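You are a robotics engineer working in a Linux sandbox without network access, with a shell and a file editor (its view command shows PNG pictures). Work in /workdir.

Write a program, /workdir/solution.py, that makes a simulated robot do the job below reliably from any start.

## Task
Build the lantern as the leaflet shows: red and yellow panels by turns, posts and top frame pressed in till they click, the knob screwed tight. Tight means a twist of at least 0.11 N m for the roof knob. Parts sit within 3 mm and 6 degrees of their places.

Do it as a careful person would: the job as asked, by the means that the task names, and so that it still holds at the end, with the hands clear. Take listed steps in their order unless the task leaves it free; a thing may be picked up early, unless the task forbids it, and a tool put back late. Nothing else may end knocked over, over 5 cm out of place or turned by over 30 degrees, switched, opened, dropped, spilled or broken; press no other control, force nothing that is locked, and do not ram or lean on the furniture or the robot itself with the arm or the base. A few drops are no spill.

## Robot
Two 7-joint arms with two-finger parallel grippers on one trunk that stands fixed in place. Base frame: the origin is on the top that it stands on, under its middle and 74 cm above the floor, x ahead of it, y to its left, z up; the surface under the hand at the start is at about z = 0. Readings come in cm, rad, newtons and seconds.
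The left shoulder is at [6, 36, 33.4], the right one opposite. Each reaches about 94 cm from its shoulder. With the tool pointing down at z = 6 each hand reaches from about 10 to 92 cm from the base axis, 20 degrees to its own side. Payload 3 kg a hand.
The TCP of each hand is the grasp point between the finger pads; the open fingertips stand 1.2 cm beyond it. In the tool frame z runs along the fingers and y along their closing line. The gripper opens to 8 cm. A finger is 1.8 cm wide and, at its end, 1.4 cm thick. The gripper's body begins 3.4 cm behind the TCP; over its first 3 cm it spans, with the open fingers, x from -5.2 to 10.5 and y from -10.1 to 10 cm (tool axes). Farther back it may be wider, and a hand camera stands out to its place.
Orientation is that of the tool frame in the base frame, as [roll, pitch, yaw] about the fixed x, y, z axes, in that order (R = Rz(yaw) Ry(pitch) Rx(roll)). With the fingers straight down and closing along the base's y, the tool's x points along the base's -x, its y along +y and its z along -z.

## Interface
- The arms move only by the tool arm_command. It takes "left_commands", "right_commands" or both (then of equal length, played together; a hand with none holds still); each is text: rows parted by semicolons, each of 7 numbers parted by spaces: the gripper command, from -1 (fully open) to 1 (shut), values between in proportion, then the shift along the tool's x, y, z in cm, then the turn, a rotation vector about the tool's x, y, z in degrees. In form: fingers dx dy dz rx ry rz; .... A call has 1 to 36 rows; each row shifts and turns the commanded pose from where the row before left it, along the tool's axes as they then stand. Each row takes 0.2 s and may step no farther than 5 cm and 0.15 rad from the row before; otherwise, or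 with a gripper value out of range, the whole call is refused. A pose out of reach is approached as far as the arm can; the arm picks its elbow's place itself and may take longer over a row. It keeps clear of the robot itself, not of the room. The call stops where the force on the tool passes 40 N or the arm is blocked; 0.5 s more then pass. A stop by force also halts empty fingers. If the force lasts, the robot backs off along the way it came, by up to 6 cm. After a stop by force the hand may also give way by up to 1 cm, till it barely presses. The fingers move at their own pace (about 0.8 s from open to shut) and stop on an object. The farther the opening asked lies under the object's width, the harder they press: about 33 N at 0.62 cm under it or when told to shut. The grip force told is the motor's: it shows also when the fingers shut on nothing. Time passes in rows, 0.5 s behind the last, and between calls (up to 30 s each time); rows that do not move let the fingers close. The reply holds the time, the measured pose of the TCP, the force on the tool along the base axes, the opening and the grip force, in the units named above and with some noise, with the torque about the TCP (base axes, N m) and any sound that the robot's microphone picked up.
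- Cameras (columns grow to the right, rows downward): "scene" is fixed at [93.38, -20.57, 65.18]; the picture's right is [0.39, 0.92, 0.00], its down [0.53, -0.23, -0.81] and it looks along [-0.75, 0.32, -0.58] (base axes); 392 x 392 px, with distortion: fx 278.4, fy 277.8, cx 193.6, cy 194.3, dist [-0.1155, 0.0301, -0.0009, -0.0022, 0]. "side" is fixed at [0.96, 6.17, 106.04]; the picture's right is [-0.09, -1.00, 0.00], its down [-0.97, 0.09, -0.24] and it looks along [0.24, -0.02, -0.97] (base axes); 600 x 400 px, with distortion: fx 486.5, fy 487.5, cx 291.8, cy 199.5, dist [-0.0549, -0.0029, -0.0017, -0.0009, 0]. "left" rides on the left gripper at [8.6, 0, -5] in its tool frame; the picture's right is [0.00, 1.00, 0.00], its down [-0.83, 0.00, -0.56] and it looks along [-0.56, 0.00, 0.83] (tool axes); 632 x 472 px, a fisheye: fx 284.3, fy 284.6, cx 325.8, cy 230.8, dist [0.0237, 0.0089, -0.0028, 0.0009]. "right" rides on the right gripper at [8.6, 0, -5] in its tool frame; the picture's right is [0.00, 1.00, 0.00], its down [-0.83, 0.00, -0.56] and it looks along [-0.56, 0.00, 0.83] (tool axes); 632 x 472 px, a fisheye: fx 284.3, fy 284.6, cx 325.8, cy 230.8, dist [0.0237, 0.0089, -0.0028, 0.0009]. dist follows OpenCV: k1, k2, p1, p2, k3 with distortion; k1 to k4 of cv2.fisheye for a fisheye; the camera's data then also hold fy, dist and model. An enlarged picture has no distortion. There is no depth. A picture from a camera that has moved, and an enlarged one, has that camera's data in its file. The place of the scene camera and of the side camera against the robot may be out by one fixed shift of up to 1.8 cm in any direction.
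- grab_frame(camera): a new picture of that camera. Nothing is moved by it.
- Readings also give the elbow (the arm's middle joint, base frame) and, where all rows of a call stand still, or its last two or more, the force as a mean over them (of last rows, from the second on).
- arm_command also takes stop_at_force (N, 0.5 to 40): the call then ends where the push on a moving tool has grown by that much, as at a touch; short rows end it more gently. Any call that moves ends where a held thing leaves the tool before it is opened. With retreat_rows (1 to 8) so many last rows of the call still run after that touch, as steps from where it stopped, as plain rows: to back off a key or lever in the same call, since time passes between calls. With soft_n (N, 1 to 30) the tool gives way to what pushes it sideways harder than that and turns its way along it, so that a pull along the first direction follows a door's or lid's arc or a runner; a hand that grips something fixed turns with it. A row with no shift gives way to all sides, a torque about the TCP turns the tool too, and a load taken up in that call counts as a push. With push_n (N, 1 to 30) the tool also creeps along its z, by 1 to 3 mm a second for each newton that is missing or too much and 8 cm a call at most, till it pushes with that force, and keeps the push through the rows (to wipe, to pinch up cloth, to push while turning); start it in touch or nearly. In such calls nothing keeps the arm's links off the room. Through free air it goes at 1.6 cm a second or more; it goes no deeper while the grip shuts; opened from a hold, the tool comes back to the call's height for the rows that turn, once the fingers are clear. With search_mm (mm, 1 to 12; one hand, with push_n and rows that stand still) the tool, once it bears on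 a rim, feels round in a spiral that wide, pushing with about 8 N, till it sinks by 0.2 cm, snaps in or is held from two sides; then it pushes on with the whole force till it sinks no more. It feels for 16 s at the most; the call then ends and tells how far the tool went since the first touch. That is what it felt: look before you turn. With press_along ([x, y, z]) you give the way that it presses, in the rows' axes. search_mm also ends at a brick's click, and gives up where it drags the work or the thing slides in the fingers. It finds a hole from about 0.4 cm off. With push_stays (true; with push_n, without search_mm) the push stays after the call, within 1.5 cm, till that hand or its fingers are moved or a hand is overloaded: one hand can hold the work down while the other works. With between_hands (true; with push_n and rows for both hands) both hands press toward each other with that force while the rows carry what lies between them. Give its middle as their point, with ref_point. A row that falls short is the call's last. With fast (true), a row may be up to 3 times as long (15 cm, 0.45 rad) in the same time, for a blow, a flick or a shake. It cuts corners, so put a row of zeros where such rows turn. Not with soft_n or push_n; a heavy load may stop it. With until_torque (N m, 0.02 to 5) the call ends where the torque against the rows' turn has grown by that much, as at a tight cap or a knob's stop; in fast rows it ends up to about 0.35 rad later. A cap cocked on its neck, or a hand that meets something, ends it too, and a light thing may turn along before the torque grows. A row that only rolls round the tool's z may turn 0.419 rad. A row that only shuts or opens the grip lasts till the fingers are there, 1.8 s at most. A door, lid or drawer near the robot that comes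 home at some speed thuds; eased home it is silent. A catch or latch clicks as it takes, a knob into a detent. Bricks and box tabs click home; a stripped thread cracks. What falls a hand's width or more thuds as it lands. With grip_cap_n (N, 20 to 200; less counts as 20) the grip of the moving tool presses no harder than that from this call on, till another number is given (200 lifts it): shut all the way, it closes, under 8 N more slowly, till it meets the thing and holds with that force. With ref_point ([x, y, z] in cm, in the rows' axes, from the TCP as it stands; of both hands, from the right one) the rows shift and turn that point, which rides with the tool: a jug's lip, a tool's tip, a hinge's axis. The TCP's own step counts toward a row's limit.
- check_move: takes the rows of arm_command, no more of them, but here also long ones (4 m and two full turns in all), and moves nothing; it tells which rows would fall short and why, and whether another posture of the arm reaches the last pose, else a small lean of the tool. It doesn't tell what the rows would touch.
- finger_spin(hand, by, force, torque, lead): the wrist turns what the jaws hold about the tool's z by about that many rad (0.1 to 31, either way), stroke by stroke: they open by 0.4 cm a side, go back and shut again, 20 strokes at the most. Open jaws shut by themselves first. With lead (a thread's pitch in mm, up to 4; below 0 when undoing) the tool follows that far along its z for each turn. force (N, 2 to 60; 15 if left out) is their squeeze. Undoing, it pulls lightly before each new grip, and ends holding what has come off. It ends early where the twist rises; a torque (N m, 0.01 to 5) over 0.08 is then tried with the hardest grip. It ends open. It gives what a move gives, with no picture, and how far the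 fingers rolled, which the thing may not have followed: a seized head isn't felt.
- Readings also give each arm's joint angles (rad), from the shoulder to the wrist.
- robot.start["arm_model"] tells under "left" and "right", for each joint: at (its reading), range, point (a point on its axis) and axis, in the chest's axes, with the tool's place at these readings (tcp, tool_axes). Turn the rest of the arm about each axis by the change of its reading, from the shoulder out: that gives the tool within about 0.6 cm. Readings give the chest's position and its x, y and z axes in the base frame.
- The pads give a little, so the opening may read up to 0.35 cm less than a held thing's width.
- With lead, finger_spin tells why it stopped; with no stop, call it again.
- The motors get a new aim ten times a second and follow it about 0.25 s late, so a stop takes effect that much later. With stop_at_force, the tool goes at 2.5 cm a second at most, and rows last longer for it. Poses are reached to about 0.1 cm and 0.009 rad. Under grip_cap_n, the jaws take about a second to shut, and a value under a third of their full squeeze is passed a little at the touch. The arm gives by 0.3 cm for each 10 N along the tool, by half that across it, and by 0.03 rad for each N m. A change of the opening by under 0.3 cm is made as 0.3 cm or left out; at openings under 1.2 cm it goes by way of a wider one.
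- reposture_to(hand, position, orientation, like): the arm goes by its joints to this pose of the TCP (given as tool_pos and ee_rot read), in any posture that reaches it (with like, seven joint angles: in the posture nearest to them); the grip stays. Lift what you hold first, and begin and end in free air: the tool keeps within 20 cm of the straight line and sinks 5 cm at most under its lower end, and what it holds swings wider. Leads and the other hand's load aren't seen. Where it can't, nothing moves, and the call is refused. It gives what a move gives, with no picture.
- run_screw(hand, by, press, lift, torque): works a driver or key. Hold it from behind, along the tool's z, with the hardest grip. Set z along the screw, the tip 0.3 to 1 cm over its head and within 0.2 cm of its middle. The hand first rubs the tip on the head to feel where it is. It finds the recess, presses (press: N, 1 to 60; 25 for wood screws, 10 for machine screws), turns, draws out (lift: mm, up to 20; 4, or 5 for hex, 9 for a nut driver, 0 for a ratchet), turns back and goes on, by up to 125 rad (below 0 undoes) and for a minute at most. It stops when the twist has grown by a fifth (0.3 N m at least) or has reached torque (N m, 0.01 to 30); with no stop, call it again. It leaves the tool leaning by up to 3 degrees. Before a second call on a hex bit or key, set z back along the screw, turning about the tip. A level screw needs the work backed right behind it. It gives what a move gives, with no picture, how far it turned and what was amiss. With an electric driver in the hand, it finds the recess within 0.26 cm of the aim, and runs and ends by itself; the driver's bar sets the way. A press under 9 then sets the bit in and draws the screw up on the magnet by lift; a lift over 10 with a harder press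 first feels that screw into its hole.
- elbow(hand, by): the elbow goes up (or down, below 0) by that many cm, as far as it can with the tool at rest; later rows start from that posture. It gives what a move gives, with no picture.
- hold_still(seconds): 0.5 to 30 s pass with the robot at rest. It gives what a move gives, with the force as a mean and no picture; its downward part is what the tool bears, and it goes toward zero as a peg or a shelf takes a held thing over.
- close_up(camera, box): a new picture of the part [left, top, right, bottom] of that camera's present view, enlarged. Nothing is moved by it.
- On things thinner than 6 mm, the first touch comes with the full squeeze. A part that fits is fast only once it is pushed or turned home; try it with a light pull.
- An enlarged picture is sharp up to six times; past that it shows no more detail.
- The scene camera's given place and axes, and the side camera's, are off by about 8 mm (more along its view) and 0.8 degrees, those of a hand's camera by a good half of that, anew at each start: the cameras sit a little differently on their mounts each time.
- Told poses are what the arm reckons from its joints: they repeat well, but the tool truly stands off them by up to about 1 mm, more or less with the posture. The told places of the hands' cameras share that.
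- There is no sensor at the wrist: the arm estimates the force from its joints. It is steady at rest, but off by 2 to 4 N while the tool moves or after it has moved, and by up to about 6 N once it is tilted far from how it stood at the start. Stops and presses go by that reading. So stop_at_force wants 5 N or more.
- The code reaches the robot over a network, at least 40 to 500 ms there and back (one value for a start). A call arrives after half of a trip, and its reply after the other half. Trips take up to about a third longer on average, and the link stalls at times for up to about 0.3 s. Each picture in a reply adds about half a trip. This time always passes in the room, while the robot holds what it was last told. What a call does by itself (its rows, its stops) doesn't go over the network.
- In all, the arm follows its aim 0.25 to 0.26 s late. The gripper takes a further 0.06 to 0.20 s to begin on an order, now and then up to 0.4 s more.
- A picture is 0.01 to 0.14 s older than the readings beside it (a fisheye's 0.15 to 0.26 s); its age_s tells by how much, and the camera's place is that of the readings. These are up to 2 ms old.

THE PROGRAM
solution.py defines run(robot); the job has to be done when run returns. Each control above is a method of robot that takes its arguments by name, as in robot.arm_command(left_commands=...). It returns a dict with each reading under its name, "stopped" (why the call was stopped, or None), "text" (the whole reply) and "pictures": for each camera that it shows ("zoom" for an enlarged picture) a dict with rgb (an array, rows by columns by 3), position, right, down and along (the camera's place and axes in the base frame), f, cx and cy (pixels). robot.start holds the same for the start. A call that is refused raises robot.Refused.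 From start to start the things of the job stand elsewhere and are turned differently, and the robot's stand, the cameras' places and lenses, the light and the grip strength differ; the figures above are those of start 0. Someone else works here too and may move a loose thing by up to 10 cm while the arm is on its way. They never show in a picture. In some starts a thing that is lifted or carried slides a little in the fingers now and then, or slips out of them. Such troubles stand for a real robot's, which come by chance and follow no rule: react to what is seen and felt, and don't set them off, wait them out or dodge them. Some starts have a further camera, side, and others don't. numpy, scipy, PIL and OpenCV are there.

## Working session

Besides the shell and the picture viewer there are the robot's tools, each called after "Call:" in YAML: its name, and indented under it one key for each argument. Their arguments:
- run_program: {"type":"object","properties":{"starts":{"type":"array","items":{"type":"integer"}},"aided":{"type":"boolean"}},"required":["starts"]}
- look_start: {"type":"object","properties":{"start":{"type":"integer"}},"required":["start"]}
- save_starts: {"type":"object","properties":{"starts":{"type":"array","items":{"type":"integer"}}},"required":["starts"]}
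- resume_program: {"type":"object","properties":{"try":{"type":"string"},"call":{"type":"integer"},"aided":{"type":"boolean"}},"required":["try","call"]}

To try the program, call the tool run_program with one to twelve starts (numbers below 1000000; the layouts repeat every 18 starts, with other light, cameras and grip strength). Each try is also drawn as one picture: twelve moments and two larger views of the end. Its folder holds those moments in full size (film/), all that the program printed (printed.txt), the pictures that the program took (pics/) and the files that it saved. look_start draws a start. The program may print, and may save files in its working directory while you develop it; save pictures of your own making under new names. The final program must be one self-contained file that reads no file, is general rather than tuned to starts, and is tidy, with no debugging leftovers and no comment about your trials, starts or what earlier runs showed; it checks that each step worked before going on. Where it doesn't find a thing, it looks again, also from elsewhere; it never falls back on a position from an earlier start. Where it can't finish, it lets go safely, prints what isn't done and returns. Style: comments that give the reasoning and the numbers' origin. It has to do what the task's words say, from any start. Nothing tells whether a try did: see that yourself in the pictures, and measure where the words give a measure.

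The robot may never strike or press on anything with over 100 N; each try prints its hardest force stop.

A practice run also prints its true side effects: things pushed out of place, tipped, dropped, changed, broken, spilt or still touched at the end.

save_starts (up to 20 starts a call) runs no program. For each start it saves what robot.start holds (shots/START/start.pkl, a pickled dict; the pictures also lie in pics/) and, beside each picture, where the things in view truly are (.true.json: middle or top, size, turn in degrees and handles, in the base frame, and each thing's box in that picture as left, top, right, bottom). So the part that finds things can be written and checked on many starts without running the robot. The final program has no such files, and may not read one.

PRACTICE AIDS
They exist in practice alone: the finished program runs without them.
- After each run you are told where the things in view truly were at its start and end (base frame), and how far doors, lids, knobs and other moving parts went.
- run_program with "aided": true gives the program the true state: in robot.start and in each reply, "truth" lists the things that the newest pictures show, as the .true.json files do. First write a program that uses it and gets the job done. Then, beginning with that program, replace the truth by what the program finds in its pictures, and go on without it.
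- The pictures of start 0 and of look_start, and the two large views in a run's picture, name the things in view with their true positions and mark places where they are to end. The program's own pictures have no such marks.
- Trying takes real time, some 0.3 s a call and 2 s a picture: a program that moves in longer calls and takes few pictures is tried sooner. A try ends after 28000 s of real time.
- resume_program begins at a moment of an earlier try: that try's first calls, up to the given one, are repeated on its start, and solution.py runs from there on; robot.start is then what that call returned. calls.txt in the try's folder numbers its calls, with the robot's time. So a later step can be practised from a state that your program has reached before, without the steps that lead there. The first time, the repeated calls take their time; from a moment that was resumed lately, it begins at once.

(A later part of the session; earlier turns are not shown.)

```bash
cd /workdir; cat src/4_finding.py
```

```text
# ------------------------------------------------------------------------------------------------
# Finding things by their colours
# ------------------------------------------------------------------------------------------------

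SEEN = 0.3          # colour score; true finds reach 0.35 to 0.9


def chroma(rgb):
    """Log ratios of red and blue to green, which light and shade leave alone."""
    return np.log(rgb[..., ::2] / rgb[..., 1:2])


def table_chroma(views):
    """The bare table's colour, against which a camera's colour cast is taken out. It is the
    commonest colour in front of the robot, at the table's height."""
    spots, found = lattice(np.arange(5, 60, 2), np.arange(-60, 61, 2), [0]), []
    for view in views:
        pixels = view.project(spots)
        found.append(chroma(sample(view.rgb, pixels[None])[0][view.usable(pixels)]))
    found = np.vstack(found)
    peers = [(length(found - colour) < 0.04).sum() * (colour[0] > colour[1]) for colour in found[::5]]
    typical = found[::5][np.argmax(peers)]
    return np.median(found[length(found - typical) < 0.08], axis=0)


def colour_maps(view, table):
    """For each colour a picture that runs from -1 (surely not) over 1 (it) to 2 (vividly it). The
    limits lie halfway between the measured colours of the parts, relative to the table's."""
    red, blue = np.moveaxis(chroma(view.rgb) - table.astype(np.float32), -1, 0)
    cool = blue - red
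    maps = {"blue": (cool - 0.42) / 0.12,
            "red": (red - 0.45) / 0.12,
            "brown": (0.13 - np.hypot(red - 0.25, blue + 0.16)) / 0.06,
            "gold": np.minimum(-blue - 0.33, 0.55 - red) / 0.1,
            "amber": (-blue - 0.14) / 0.08,
            "straw": (0.11 - np.hypot(red - 0.06, blue + 0.18)) / 0.05,
            "pale": np.minimum((cool - 0.05) / 0.04, (0.4 - cool) / 0.1)}
    rows, columns = np.indices(red.shape)
    usable = view.usable(np.dstack([columns, rows])) & ~covered(view, view.blockers)
    return {name: np.clip(value, -1, 2) * usable for name, value in maps.items()}


def covered(view, spheres):
    """The part of the picture that the spheres cover."""
    mask = np.zeros(view.rgb.shape[:2], np.uint8)
    rays = spheres[:, :3] - view.eye
    near = (unit(rays) @ view.pose[:3, 2] > 0.1) & (length(rays) > spheres[:, 3])
    radii = view.picture["f"] * (spheres[:, 3] + 0.4) / length(rays)
    for pixel, radius in zip(view.project(spheres[near, :3]), radii[near]):
        cv2.circle(mask, (int(pixel[0]), int(pixel[1])), int(1.1 * radius) + 1, 1, -1)
    return mask > 0


def around(point, radius=13):
    """The area in which a thing is sought first: it may have been moved by 10 cm."""
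    return [(middle - radius, middle + radius) for middle in point[:2]]


class Search:
    """Scores poses of one kind against the colours in some views.

    Where a known thing covers the picture nothing speaks against a pose, since the thing may hide
    it. Only a vivid colour speaks for it there, and none that the thing has itself."""

    def __init__(self, kind, views, known):
        self.kind, self.marks, self.layers = kind, kind.marks, []
        for view in views:
            maps = {colour: np.minimum(view.colours[colour], 1) for colour, _, _ in kind.marks}
            pieces = [(other, covered(view, moved_balls(pose, other.spheres)))
                      for thing in known if thing.kind is not TRAY for other, pose in thing.pieces]
            for colour, image in maps.items():
                for other, mask in sorted(pieces, key=lambda piece: colour in piece[0].colours):
                    image[mask] = np.maximum(view.colours[colour][mask] - 1, 0) * (colour not in other.colours)
            self.layers.append((view, maps))

    def agreements(self, poses):
        """For each group of marks, how well the views bear it out at each pose: from -1 to 1."""
        trusts = [np.minimum(1, 40 / length(poses[:, :3, 3] - view.eye)) ** 2 * self.kind.facing(poses, view.eye)
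                  for view, _ in self.layers]
        for colour, sign, points in self.marks:
            marks, total, weight = apply(poses, points), 0, 0.1
            for (view, maps), trust in zip(self.layers, trusts):
                value = sample(maps[colour], view.project(marks))
                total = total + trust * sign * value.mean(1)
                weight = weight + trust * (0.25 + 0.75 * (value != 0).mean(1))
            yield total / weight

    def scores(self, poses):
        """About 1 for a pose that all views confirm; 0 or less where there is nothing."""
        groups = list(self.agreements(poses.astype(np.float32)))
        # Bare table meets every "should not", so the worst group of marks counts for half.
        return (np.min(groups, axis=0) + np.mean(groups, axis=0)) / 2

    def refine(self, poses, sigma, rounds=7, brood=500):
        """The best pose near the given ones, by a random search that narrows, and its score."""
        for k in range(rounds):
            parents = poses[RANDOM.integers(len(poses), size=brood)]
            steps = RANDOM.normal(size=(brood, 6)) * sigma * 0.7 ** k
            children = parents.copy()
            children[:, :3, :3] = Rotation.from_rotvec(steps[:, 3:]).as_matrix() @ parents[:, :3, :3]
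            children[:, :3, 3] += steps[:, :3] + (parents - children)[:, :3, :3] @ self.kind.middle
            poses = np.vstack([poses, children])
            scores = self.scores(poses)
            poses = poses[np.argsort(-scores)[:10]]
        return poses[0], scores.max()

    def seeds(self, spots, rests, yaws=None):
        """For each rest pose in each direction: the 20 best of all spots for it, and their scores."""
        for rest in rests:
            period = self.kind.period if abs(rest[2, 2]) > 0.9 else 360
            for yaw in yaws or np.arange(0, max(period, 1), 15):
                poses = np.repeat([turn("z", yaw) @ self.kind.centred(rest)], len(spots), 0)
                poses[:, :3, 3] += spots
                scores = self.scores(poses)
                top = np.argsort(-scores)[:20]
                yield poses[top], scores[top]

    def best(self, spots, rests, yaws=None):
        poses, scores = map(np.concatenate, zip(*self.seeds(spots, rests, yaws)))
        size = np.ptp(self.kind.spheres[:, :2], axis=0).max()
        return self.refine(poses[np.argsort(-scores)[:20]], spread(0.4 + 0.03 * size, 0, 0, 8))


def patch_near(view, image, point, radius):
    """Pixels along the border of the main patches of a colour round a point, and their area in cm2."""
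    scale, centre = view.picture["f"] / length(point - view.eye), view.project(point)
    mask = cv2.morphologyEx((image > 0.2).astype(np.uint8), cv2.MORPH_OPEN, np.ones((3, 3)))
    borders = [border[:, 0] for border in cv2.findContours(mask, cv2.RETR_EXTERNAL, cv2.CHAIN_APPROX_NONE)[0]]
    areas = np.array([cv2.contourArea(border) / scale ** 2 * (length(border.mean(0) - centre) < radius * scale)
                      for border in borders] + [0])
    main = np.flatnonzero(areas > max(0.15, 0.2 * areas.max()))
    if not len(main):
        return None, 0
    border = np.vstack([borders[k] for k in main])
    return border[np.linspace(0, len(border) - 1, 24).astype(int)], areas[main].sum()


class CloseSearch(Search):
    """A search for a part whose place is roughly known, but which may lie anyhow.

    From some sides the marks beside a small part lie in front of it. So these are left out, and a
    pose has to account for the part's whole patch of colour instead."""

    def __init__(self, thing, views, table):
        kind = thing.kind
        super().__init__(kind, views, [other for other in table.things if other is not thing])
        self.table, self.guess = table, apply(thing.pose, kind.marks[0][2]).mean(0)
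        radius = 2 + 0.6 * np.ptp(kind.marks[0][2], axis=0).max()
        patches = [(view, *patch_near(view, maps[kind.marks[0][0]], self.guess, radius)) for view, maps in self.layers]
        largest = max(area for _, _, area in patches)
        self.borders = [(view, border) for view, border, area in patches if area > 0.15 * largest and kind.small]
        if self.borders:
            self.marks = kind.marks[:1]

    def agreements(self, poses):
        yield from super().agreements(poses)
        centres, misses = apply(poses, self.kind.spheres[:, :3]), []
        for view, border in self.borders:
            apart = cdist(view.project(centres).reshape(-1, 2), border).reshape(len(poses), -1, len(border))
            apart *= (length(centres - view.eye) / view.picture["f"])[..., None]
            misses.append(np.clip((apart - self.kind.spheres[:, 3:]).min(1), 0, 1.5).mean(1))
        if misses:
            yield 1 - 3 * np.mean(misses, axis=0)

    def askew(self, anchor):
        """The best poses that differ from one another, however turned: a part may lean on another thing."""
        poses = np.tile(np.eye(4), (3000, 1, 1))
        poses[:, :3, :3] = Rotation.random(len(poses), random_state=RANDOM).as_matrix()
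        poses[:, :3, 3] = anchor - apply(poses, self.marks[0][2]).mean(1)
        poses = poses[np.argsort(-self.scores(poses))]
        for _ in range(4):
            yield self.refine(poses[:1], spread(0.6, 0.6, 10, 10), 9, 200)
            alike = poses[:, :3, 2] @ poses[0, :3, 2] > 0.9
            poses = poses[~(alike & (np.abs(poses[:, :3, 1] @ poses[0, :3, 1]) > (0.9 if self.kind.period else -1)))]

    def candidates(self):
        """Likely poses, the best first, each with how far it may be off. Lying level counts for more."""
        # The anchor is the point in space that shows in the middle of the patches.
        anchor = least_squares(lambda point: np.concatenate(
            [point - self.guess] + [view.project(point) - border.mean(0) for view, border in self.borders]), self.guess).x
        seeds = list(self.seeds(self.table.spots(*around(anchor, 3.5), 0.5), self.kind.rests))
        top = max(scores[0] for _, scores in seeds)
        found = [(*self.refine(poses, spread(0.3, 0, 0, 4), 4, 100), spread(0.3, 0.08, 0.7, 5))
                 for poses, scores in seeds if scores[0] > top - 0.3]
        found += [(pose, score - 0.1, spread(0.4, 0.4, 5, 5)) for pose, score in self.askew(anchor)]
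        found.sort(key=lambda entry: -entry[1])
        return [(pose, sigma) for pose, score, sigma in found[:30] if score > found[0][1] - 0.2]


class Blot(Kind):
    """Just a bit of a kind's colour, at any height: that shows however the part has come to lie."""
    spheres = balls(np.zeros((1, 3)), 0.3)
    rests = [shift(0, 0, height) for height in (1, 2.5, 4, 6, 9, 13)]

    def __init__(self, kind):
        self.marks = [(kind.marks[0][0], 1, circle(0.25, 0, 3))]


class Thing:
    def __init__(self, kind, pose, known=False):
        self.kind, self.pose = kind, pose
        self.known = known          # its pose is known well enough to choose a grip
        self.set_down = 0           # how often it has been set down for a new grip
        self.failed = []            # the arms and tool poses with which it went wrong
        self.perch = None           # its place on the lantern, if it fell while over that

    @property
    def spheres(self):
        return moved_balls(self.pose, self.kind.spheres)

    @property
    def pieces(self):
        """The kinds and poses of the parts that it is made of."""
        return [(kind, self.pose @ seat) for kind, seat in getattr(self.kind, "parts", [(self.kind, STANDING)])]

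    @property
    def middle(self):
        return self.spheres[:, :3].mean(0)

    def fell_at(self, point):
        """Guesses that it lies under the point."""
        self.pose = self.kind.rests[:2][-1]
        self.pose = shift(*(point - self.middle)[:2]) @ self.pose

    def found_at(self, pose):
        """Of the upright poses that look alike, it takes the one that is turned the least."""
        if self.kind.period and pose[2, 2] > 0.9:
            turned = heading(pose[:3, 0]) - heading(self.pose[:3, 0])
            pose = pose @ turn("z", wrapped(turned, self.kind.period) - turned)
        self.pose = pose


class Table:
    """What is known to stand on the table."""
    AREA = (-8, 70), (-64, 64)      # as far as the arms can work

    def __init__(self):
        self.things, self.lantern = [], None
        self.stands = {POST: [], RED: [], YELLOW: []}     # the trays' sockets and slots
        self.racks = NO_BALLS                             # their walls, which are 1.6 cm high

    def of(self, kind):
        return [thing for thing in self.things if thing.kind is kind]

    def spheres(self, *without):
        return np.vstack([NO_BALLS] + [thing.spheres for thing in self.things if thing not in without])

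    def floor(self, points):
        """The height of the top under each point: the base, a tray's floor or the table."""
        heights = np.zeros(len(points))
        for tray in self.of(TRAY):
            heights[np.all(np.abs(apply(inverse(tray.pose), points)[:, :2]) < TRAY.half, 1)] = TRAY.floor
        if self.lantern in self.things:
            heights[length(points[:, :2] - self.lantern.pose[:2, 3]) < 6.8] = BASE.top
        return heights

    def spots(self, xs, ys, step):
        points = lattice(np.arange(*xs, step), np.arange(*ys, step), [0])
        return points + self.floor(points)[:, None] * UP

    def search(self, kind, views, *without):
        return Search(kind, views, [thing for thing in self.things if thing not in without])

    def find(self, kind, views, area=AREA, rests=None, yaws=None, without=()):
        """The likeliest pose of a thing of this kind, and its score."""
        step = np.clip(np.ptp(kind.marks[0][2], axis=0).max() / 7, 0.5 if kind is CANDLE else 0.9, 2.5)
        spots = self.spots(*area, step) * [1, 1, not isinstance(kind, (Tray, Lantern))]
        return self.search(kind, views, *without).best(spots, rests or kind.rests, yaws)

    def seek(self, thing, views, area):
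        """Moves the thing's pose to where it shows best; returns whether it shows well enough."""
        pose, score = self.find(thing.kind, views, area, without=[thing])
        note("seek", thing.kind.name, describe(pose), score)  #DEV
        if thing.kind.small and score < 0.45:
            blot, strength = self.find(Blot(thing.kind), views, area, without=[thing])
            note("  blot", describe(blot), strength)  #DEV
            if strength > 0.55:
                marks = apply(pose, thing.kind.marks[0][2])
                pose, score = shift(*(blot[:3, 3] - marks.mean(0))) @ pose, strength
        if score > SEEN:
            thing.found_at(pose)
        return score > SEEN

    def read_racks(self, views):
        """Each tray has a row of six places, 4.2 cm apart, along one of its long sides."""
        def rows(offset):
            return [np.array([tray.pose @ shift(4.2 * (k - 2.5), side * offset, TRAY.floor) @ turn("z", 90)
                              for k in range(6)]) for tray in self.of(TRAY) for side in (-1, 1)]

        search = self.search(POST, views)
        sockets = max(rows(10.75), key=lambda row: search.scores(row).sum())
        self.things += [Thing(POST, pose, known=True) for pose in sockets]
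        searches = self.search(RED, views), self.search(YELLOW, views)
        slots = max(rows(9.75), key=lambda row: np.maximum(*(s.scores(row) for s in searches)).sum())
        # Only a panel's top shows past its neighbours, and only where it is seen from the side.
        votes, tops = np.zeros(6), apply(slots, lattice([-1.4, -0.7, 0.7, 1.4], [0], [8.5, 9.2, 9.9]))
        for view in views:
            sight = tops.mean(1) - view.eye
            facing = np.abs(unit(sight) @ slots[0][:3, 1]) * (40 / length(sight)) ** 2
            redness = np.minimum(view.colours["red"], 1) - np.minimum(view.colours["straw"], 1)
            votes += facing * sample(redness, view.project(tops)).mean(1)
        self.things += [Thing(RED if vote > np.median(votes) else YELLOW, pose, known=True)
                        for pose, vote in zip(slots, votes)]
        self.racks = balls(np.vstack([*apply(sockets, UP[None]), *apply(slots, lattice(range(-2, 3), [0], [1]))]), 0.7)
        slots = list(slots)
        self.stands = {POST: list(sockets), RED: slots, YELLOW: slots}

    def is_stand(self, kind, pose):
        """Whether a part with this pose stands in a socket or slot of a tray."""
        return pose[2, 2] > 0.97 and any(length(stand[:3, 3] - pose[:3, 3]) < 1.2 for stand in self.stands.get(kind, ()))

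    def racked(self, thing):
        return self.is_stand(thing.kind, thing.pose)

    def remember_stand(self, thing):
        """A part measured in its rack shows exactly where that socket or slot is."""
        stands = self.stands[thing.kind]
        mouth = apply(thing.pose, 1.5 * UP[None])[0]
        nearest = np.argmin([length(stand[:3, 3] - mouth) for stand in stands])
        stands[nearest] = shift(*mouth[:2], thing.pose[2, 3]) @ turn("z", heading(thing.pose[:3, 0]))
```

```bash
cd /workdir; cat src/5_arm.py
```

```text
# ------------------------------------------------------------------------------------------------
# The hand's shape, and the arms
# ------------------------------------------------------------------------------------------------

OPEN = 8.0
SHOULDER_HEIGHT = 33.4
# The robot's fixed parts: the two arm pedestals with their shoulders, and the mast with its foot
# and bracket.
PEDESTALS = np.vstack([balls(lattice([6], [-36, 36], np.arange(3, 36, 4)), 8.0), balls(lattice([1], [-36, 36], [3, 8]), 8.0),
                       balls(lattice([6], [-36, 36], [SHOULDER_HEIGHT - 2]), 12.1)])
MAST = np.vstack([balls(lattice([0], [0], [2, 3]), 5.6), balls(lattice([0], [0], [7]), 3.5),
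                  balls(lattice(np.arange(-9, 3, 1.5), [-1.5, 1.5], [10]), 2.0),
                  balls(np.linspace([-2.4, 0, 12], [-9.3, 1.3, 60], 25), 3.0)])


def downward(yaw, pitch=0.0):
    """Fingers down and camera toward -x, then pitched so that the camera rises, then yawed."""
    return turn("z", yaw) @ turn("y", 180 + pitch)


def hand_boxes(width):
    """The hand as boxes in the tool frame: rows of middle and half size."""
    inner = width / 2
    spans = [(-1.7, 1.7, -10.2, 10.2, -5.0, -3.4), (-2.3, 2.3, -10.2, 10.2, -10.3, -5.0),      # palm
             (-5.2, -2.3, -1.7, 1.7, -8.5, -4.5), (2.3, 7.5, -1.5, 1.5, -10.3, -6.5),          # bracket
             (7.5, 11.0, -1.5, 1.5, -8.5, -4.4), (-4.4, 4.4, -4.4, 4.4, -18.0, -10.3)]         # camera, flange
    for near, far, low, high in ((0.0, 1.4, -0.9, 1.2), (0.1, 2.0, -2.0, -0.9), (0.3, 2.6, -3.4, -2.0)):
        spans += [(-0.9, 0.9, inner + near, inner + far, low, high),
                  (-0.9, 0.9, -inner - far, -inner - near, low, high)]
    spans = np.array(spans, np.float32)
    return (spans[:, ::2] + spans[:, 1::2]) / 2, (spans[:, 1::2] - spans[:, ::2]) / 2


def finger_spheres(width):
    return np.array([[x, side * (width / 2 + out), z, 0.7] for side in (-1, 1) for x in (-0.35, 0.35)
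                     for out, z in ((0.7, 0.6), (0.7, -0.3), (1.2, -1.2), (1.7, -2.1), (1.9, -3.0))])


def hand_gaps(tools, width, spheres):
    """For each tool pose the least distance from the hand to the spheres; at most 10."""
    gaps = np.full(len(tools), 10.0)
    for k in range(0, len(tools), 50):
        batch = tools[k:k + 50]
        near = spheres[(length(spheres[:, None, :3] - batch[:, :3, 3]).min(1) < 22 + spheres[:, 3])]
        if len(near):
            local = apply(inverse(batch), near[:, :3]).astype(np.float32)
            for middle, half in zip(*hand_boxes(width)):
                outside = np.maximum(np.abs(local - middle) - half, 0)
                gaps[k:k + 50] = np.minimum(gaps[k:k + 50], (np.sqrt(np.einsum("ijk,ijk->ij", outside, outside))
                                                             - near[:, 3]).min(1))
    return gaps


def pedestal_room(tools):
    """How much nearer to its pedestals the robot would let the hand come. check_move shows that it
    keeps the palm 14.5 cm from their axes, and the camera 12.7 cm."""
    points = apply(tools, np.array([[0, -6, -5.1], [0, 0, -5.1], [0, 6, -5.1], [8.6, 0, -7.1]]))
    distances = np.hypot(points[..., 0] - 6, np.abs(points[..., 1]) - 36)
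    return (np.where(points[..., 2] < 50, distances, 30) - [14.5, 14.5, 14.5, 12.7]).min(1)


def lowest(tools, width):
    """The height of the hand's lowest point."""
    middles, halves = hand_boxes(width)
    return (apply(tools, middles)[..., 2] - np.abs(tools[:, 2, :3]) @ halves.T).min(1)


def sphere_gap(these, those):
    if not len(these) or not len(those):
        return np.inf
    return (cdist(these[:, :3], those[:, :3]) - these[:, 3:] - those[:, 3]).min()


def raised(pose, height):
    return shift(0, 0, height) @ pose


def backed(tool, distance):
    """The tool pose drawn back, halfway between straight up and along its fingers."""
    return shift(*distance * unit(UP - tool[:3, 2])) @ tool


def rows_through(poses, fingers):
    """The command rows that lead through the poses."""
    steps = [step_between(np.eye(4), inverse(a) @ b) for a, b in zip(poses, poses[1:])]
    return [" ".join(f"{v:.4f}" for v in (fingers, *step[:3], *np.degrees(step[3:]))) for step in steps]


class Link:
    """The line to the robot. It keeps the newest readings and counts the clicks heard."""

    def __init__(self, robot):
        self.robot, self.readings, self.clicks = robot, dict(robot.start), 0

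    def call(self, control, **arguments):
        reply = getattr(self.robot, control)(**arguments)
        self.readings.update(reply)
        self.count = getattr(self, "count", 0) + 1  #DEV
        if control != "check_move" and (reply["stopped"] or "heard" in reply["text"] or "reach" in reply["text"]): note("   !", self.count, control, [r[:110] for r in reply["text"].splitlines() if r.startswith(("stopped", "heard")) or "reach" in r])  #DEV
        self.clicks += any(row.startswith("heard") and ("snap" in row or "click" in row)
                           for row in reply["text"].splitlines())
        return reply


class Arm:
    # Ranges (rad) of the joints that limit this job: shoulder lift, elbow, wrist pitch and roll.
    LIFT, ELBOW, PITCH, ROLL = 1.728, (0.105, 3.037), (-0.576, 3.124), (-3.648, 2.077)

    def __init__(self, link, name):
        self.link, self.name = link, name
        self.side = 1 if name == "left" else -1
        self.shoulder = np.array([6.0, 36.0 * self.side, SHOULDER_HEIGHT])
        self.fingers = -1.0
        self.way_back = []      # the poses by which it came into a tight place, last first
        self.mount, self.table = np.zeros(6), None
        self.lens = View(link.robot.start["pictures"][name], self.mount)
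        self.camera = inverse(self.pose) @ self.lens.told

    def reading(self, name):
        return np.array(self.link.readings[f"{self.name}_{name}"], float)

    @property
    def pose(self):
        pose = shift(*self.reading("tool_pos"))
        pose[:3, :3] = Rotation.from_euler("xyz", self.reading("ee_rot")).as_matrix()
        return pose

    @property
    def width(self):
        return float(self.reading("gripper_width"))

    @property
    def shut(self):
        return self.fingers == 1

    # ---- kinematics; the link lengths are those of robot.start["arm_model"]

    @property
    def spheres(self):
        """The arm as it stands, from the shoulder to the palm."""
        flange = self.pose @ shift(0, 0, -20.7)
        wrist = flange @ turn("z", self.side * np.degrees(self.reading("joint angles")[6])) @ shift(8.8)
        bones = [self.shoulder, self.reading("elbow"), wrist[:3, 3], flange[:3, 3], apply(self.pose, -12 * UP[None])[0]]
        palm = apply(self.pose, np.vstack([lattice([0], [-8, -4, 0, 4, 8], [-6.5]), [[9, 0, -6.5], [0, 0, -2]]]))
        return np.vstack([balls(np.linspace(a, b, 6), 6.0) for a, b in zip(bones, bones[1:])] + [balls(palm, 3.0)])

    def postures(self, tools):
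        """The easiest posture for each tool pose: its strain (infinite if there is none), the
        wrist's roll, and points along the wrist and forearm. With the roll given, the other joints
        follow in closed form, so all rolls are tried."""
        rolls = np.linspace(*self.ROLL, 67)[1:-1]
        wrists = tools[:, None] @ np.array([shift(0, 0, -20.7) @ turn("z", self.side * np.degrees(roll)) @ shift(8.8)
                                            for roll in rolls])
        axes, centres = wrists[..., :3, :3], wrists[..., :3, 3]
        x, y, z = np.einsum("nkij,nki->jnk", axes, self.shoulder - centres)
        upper, fore = np.hypot(8.25, 31.6), np.hypot(8.25, 38.4)
        with np.errstate(invalid="ignore"):
            elbow = (np.arctan(8.25 / 31.6) + np.arctan(8.25 / 38.4)
                     + np.arccos((x * x + y * y + z * z - upper ** 2 - fore ** 2) / (2 * upper * fore)))
            out = 8.25 * (1 - np.cos(elbow)) + 31.6 * np.sin(elbow)
            back = -8.25 * np.sin(elbow) - 31.6 * np.cos(elbow) - 38.4
            twist = -np.arcsin(y / out)
        pitch = (np.arctan2(out * np.cos(twist), back) - np.arctan2(x, z) + 1.5) % (2 * np.pi) - 1.5
        across = 8.25 * np.cos(twist)
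        local = np.stack([across * np.cos(pitch) + 38.4 * np.sin(pitch), -8.25 * np.sin(twist),
                          across * np.sin(pitch) - 38.4 * np.cos(pitch)], -1)
        elbows = centres + np.einsum("nkij,nkj->nki", axes, local)
        rise = (elbows[..., 2] - SHOULDER_HEIGHT) / upper
        spare = np.minimum.reduce([self.ELBOW[1] - elbow, elbow - 0.6, pitch - self.PITCH[0], self.PITCH[1] - pitch,
                                   np.broadcast_to(np.minimum(rolls - self.ROLL[0], self.ROLL[1] - rolls), x.shape),
                                   rise + 0.1])
        strain = 3 * np.clip(1 - spare / 0.4, 0, 1) ** 2 + 0.4 * twist ** 2 + 0.6 * (1 - rise)
        strain = np.where(spare > 0, strain, np.inf)
        best = np.arange(len(tools)), np.argmin(strain, 1)
        wrist, flange = centres[best], apply(tools, -20.7 * UP[None])[:, 0]
        links = [flange, (flange + wrist) / 2] + [wrist + part * (elbows[best] - wrist) for part in (0, 0.15, 0.3, 0.5)]
        return strain[best], rolls[best[1]], np.nan_to_num(np.stack(links, 1))

    def attitude(self, pose, roll):
        """The pose as position, lean and yaw. The yaw counts on past a half turn as the wrist's roll
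        does, so that going straight between two attitudes never crosses the roll's end stop."""
        axis = np.cross(-UP, pose[:3, 2])
        lean = unit(axis) * np.radians(angle_between(-UP, pose[:3, 2]))
        yaw = heading(Rotation.from_rotvec(-lean).apply(-pose[:3, 0]))
        expected = heading(pose[:3, 3] - self.shoulder) + self.side * np.degrees(roll)
        return np.r_[pose[:3, 3], lean, expected + wrapped(yaw - expected)]

    def swing(self, start, goal, roll=None):
        """Poses from start to goal, turning the way round that the wrist allows."""
        rolls = self.postures(np.array([start, goal]))[1]
        first, last = self.attitude(start, rolls[0] if roll is None else roll), self.attitude(goal, rolls[1])
        steps = 1 + int(max(abs(last[6] - first[6]) / 40, np.degrees(length(last[3:6] - first[3:6])) / 25))
        return [nudged(downward(key[6]), key[:6]) for key in np.linspace(first, last, steps + 1)[1:]]

    # ---- moving

    def reaches(self, path):
        """Asks the robot, whose own reckoning of its joints and its body has the last word."""
        try:
            rows = ";".join(rows_through([self.pose, *path], self.fingers))
            return "fall short" not in self.link.call("check_move", **{f"{self.name}_commands": rows})["text"]
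        except self.link.robot.Refused:
            return False

    def follow(self, path, **options):
        """Goes through the poses; returns why it ended early, or None. The rows start from the
        measured pose, so each move also takes out the error that the one before left."""
        rows = rows_through(subdivided([self.pose, *path], 4.5, 7.5), self.fingers)
        for k in range(0, len(rows), 36):
            reply = self.link.call("arm_command", **{f"{self.name}_commands": ";".join(rows[k:k + 36])}, **options)
            if reply["stopped"] or "out of reach" in reply["text"]:
                return reply["stopped"] or "out of reach"
        return None

    def roll_room(self):
        """How far the wrist can still roll clockwise, in degrees, keeping 40 from its end stop."""
        roll = self.reading("joint angles")[6]
        return np.degrees(roll - self.ROLL[0] if self.side > 0 else self.ROLL[1] - roll) - 40

    def roll(self, degrees):
        """A pure roll may take rows three times as long as other turns."""
        count = 1 + int(abs(degrees) / 22)
        rows = [f"{self.fingers:.4f} 0 0 0 0 0 {degrees / count:.4f}"] * count
        self.link.call("arm_command", **{f"{self.name}_commands": ";".join(rows)})

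    def is_at(self, pose):
        error = step_between(self.pose, pose)
        return length(error[:3]) < 1.5 and length(error[3:]) < 0.1

    def settle(self, pose, within=0.035):
        """Joint friction leaves a move up to 0.1 cm aside. That repeats when the hand comes down
        the same way again, so it can be taken out, and stays out as the hand goes on down."""
        for _ in range(4):
            error = step_between(self.pose, pose)
            note("    settle", error)  #DEV
            if length(error[:2]) < within and length(error[3:]) < 0.006:
                break
            self.follow([raised(pose, 1.0), pose])

    @property
    def twisted(self):
        """Passing near its own shoulder, the arm swings its elbow out sideways and leaves it there."""
        return abs(self.reading("joint angles")[2]) > 0.6

    def reposture(self, pose):
        """Goes to the pose by the joints, ending with the elbow up. The hand has to be high in free air."""
        facing = -self.side * np.radians(heading(pose[:3, 3] - self.shoulder))
        like = [facing, 0.0, 0.0, 2.3, 0.0, 1.0, self.postures(pose[None])[1][0]]
        try:
            self.link.call("reposture_to", hand=self.name, position=[float(v) for v in pose[:3, 3]],
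                           orientation=[float(v) for v in Rotation.from_matrix(pose[:3, :3]).as_euler("xyz")],
                           like=[float(v) for v in like])
        except self.link.robot.Refused as refusal:
            print(f"The {self.name} arm keeps its posture: {refusal}")

    def rest(self):
        """A picture is up to 0.26 s older than its readings, so the arm must have come to rest."""
        self.link.call("hold_still", seconds=0.5)

    def set_width(self, width):
        self.fingers = 1 - width / 4
        self.follow([self.pose])

    # ---- looking

    def picture(self, reply, name, blockers):
        view = View(reply["pictures"][name], self.mount)
        self.link.pictures = getattr(self.link, "pictures", 0) + 1; view.number, view.truth, view.tool = self.link.pictures, reply.get("truth"), self.pose  #DEV
        view.blockers = np.vstack([moved_balls(self.pose, finger_spheres(self.width)), blockers])
        view.palm = (self.pose @ turn("y", -68))[:3, 0]     # it begins 70 degrees from the fingers' direction
        return view

    def glance(self, blockers=NO_BALLS):
        return self.picture(self.link.call("grab_frame", camera=self.name), self.name, blockers)

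    def zoom(self, points, blockers=NO_BALLS):
        """An enlarged picture that holds the points. It shows at most 50 px to the cm, as the
        models are true only to about 0.03 cm, and at most the sixfold size (a box of 105 px)."""
        local = apply(inverse(self.pose @ self.camera @ nudged(np.eye(4), self.mount)), points)
        pixels, size = self.lens.pixels(local), np.array(self.lens.rgb.shape[1::-1])
        low, high = np.clip(pixels.min(0), 0, size), np.clip(pixels.max(0), 0, size)
        finest = size[0] / 2 * self.lens.picture["f"] / length(local.mean(0)) / 50
        half = np.clip(max((high - low).max() / 2 + 15, finest), 53, 190)
        middle = np.clip((low + high) / 2, half, size - half)
        box = [int(v) for v in (*(middle - half), *(middle + half))]
        return self.picture(self.link.call("close_up", camera=self.name, box=box), "zoom", blockers)
```

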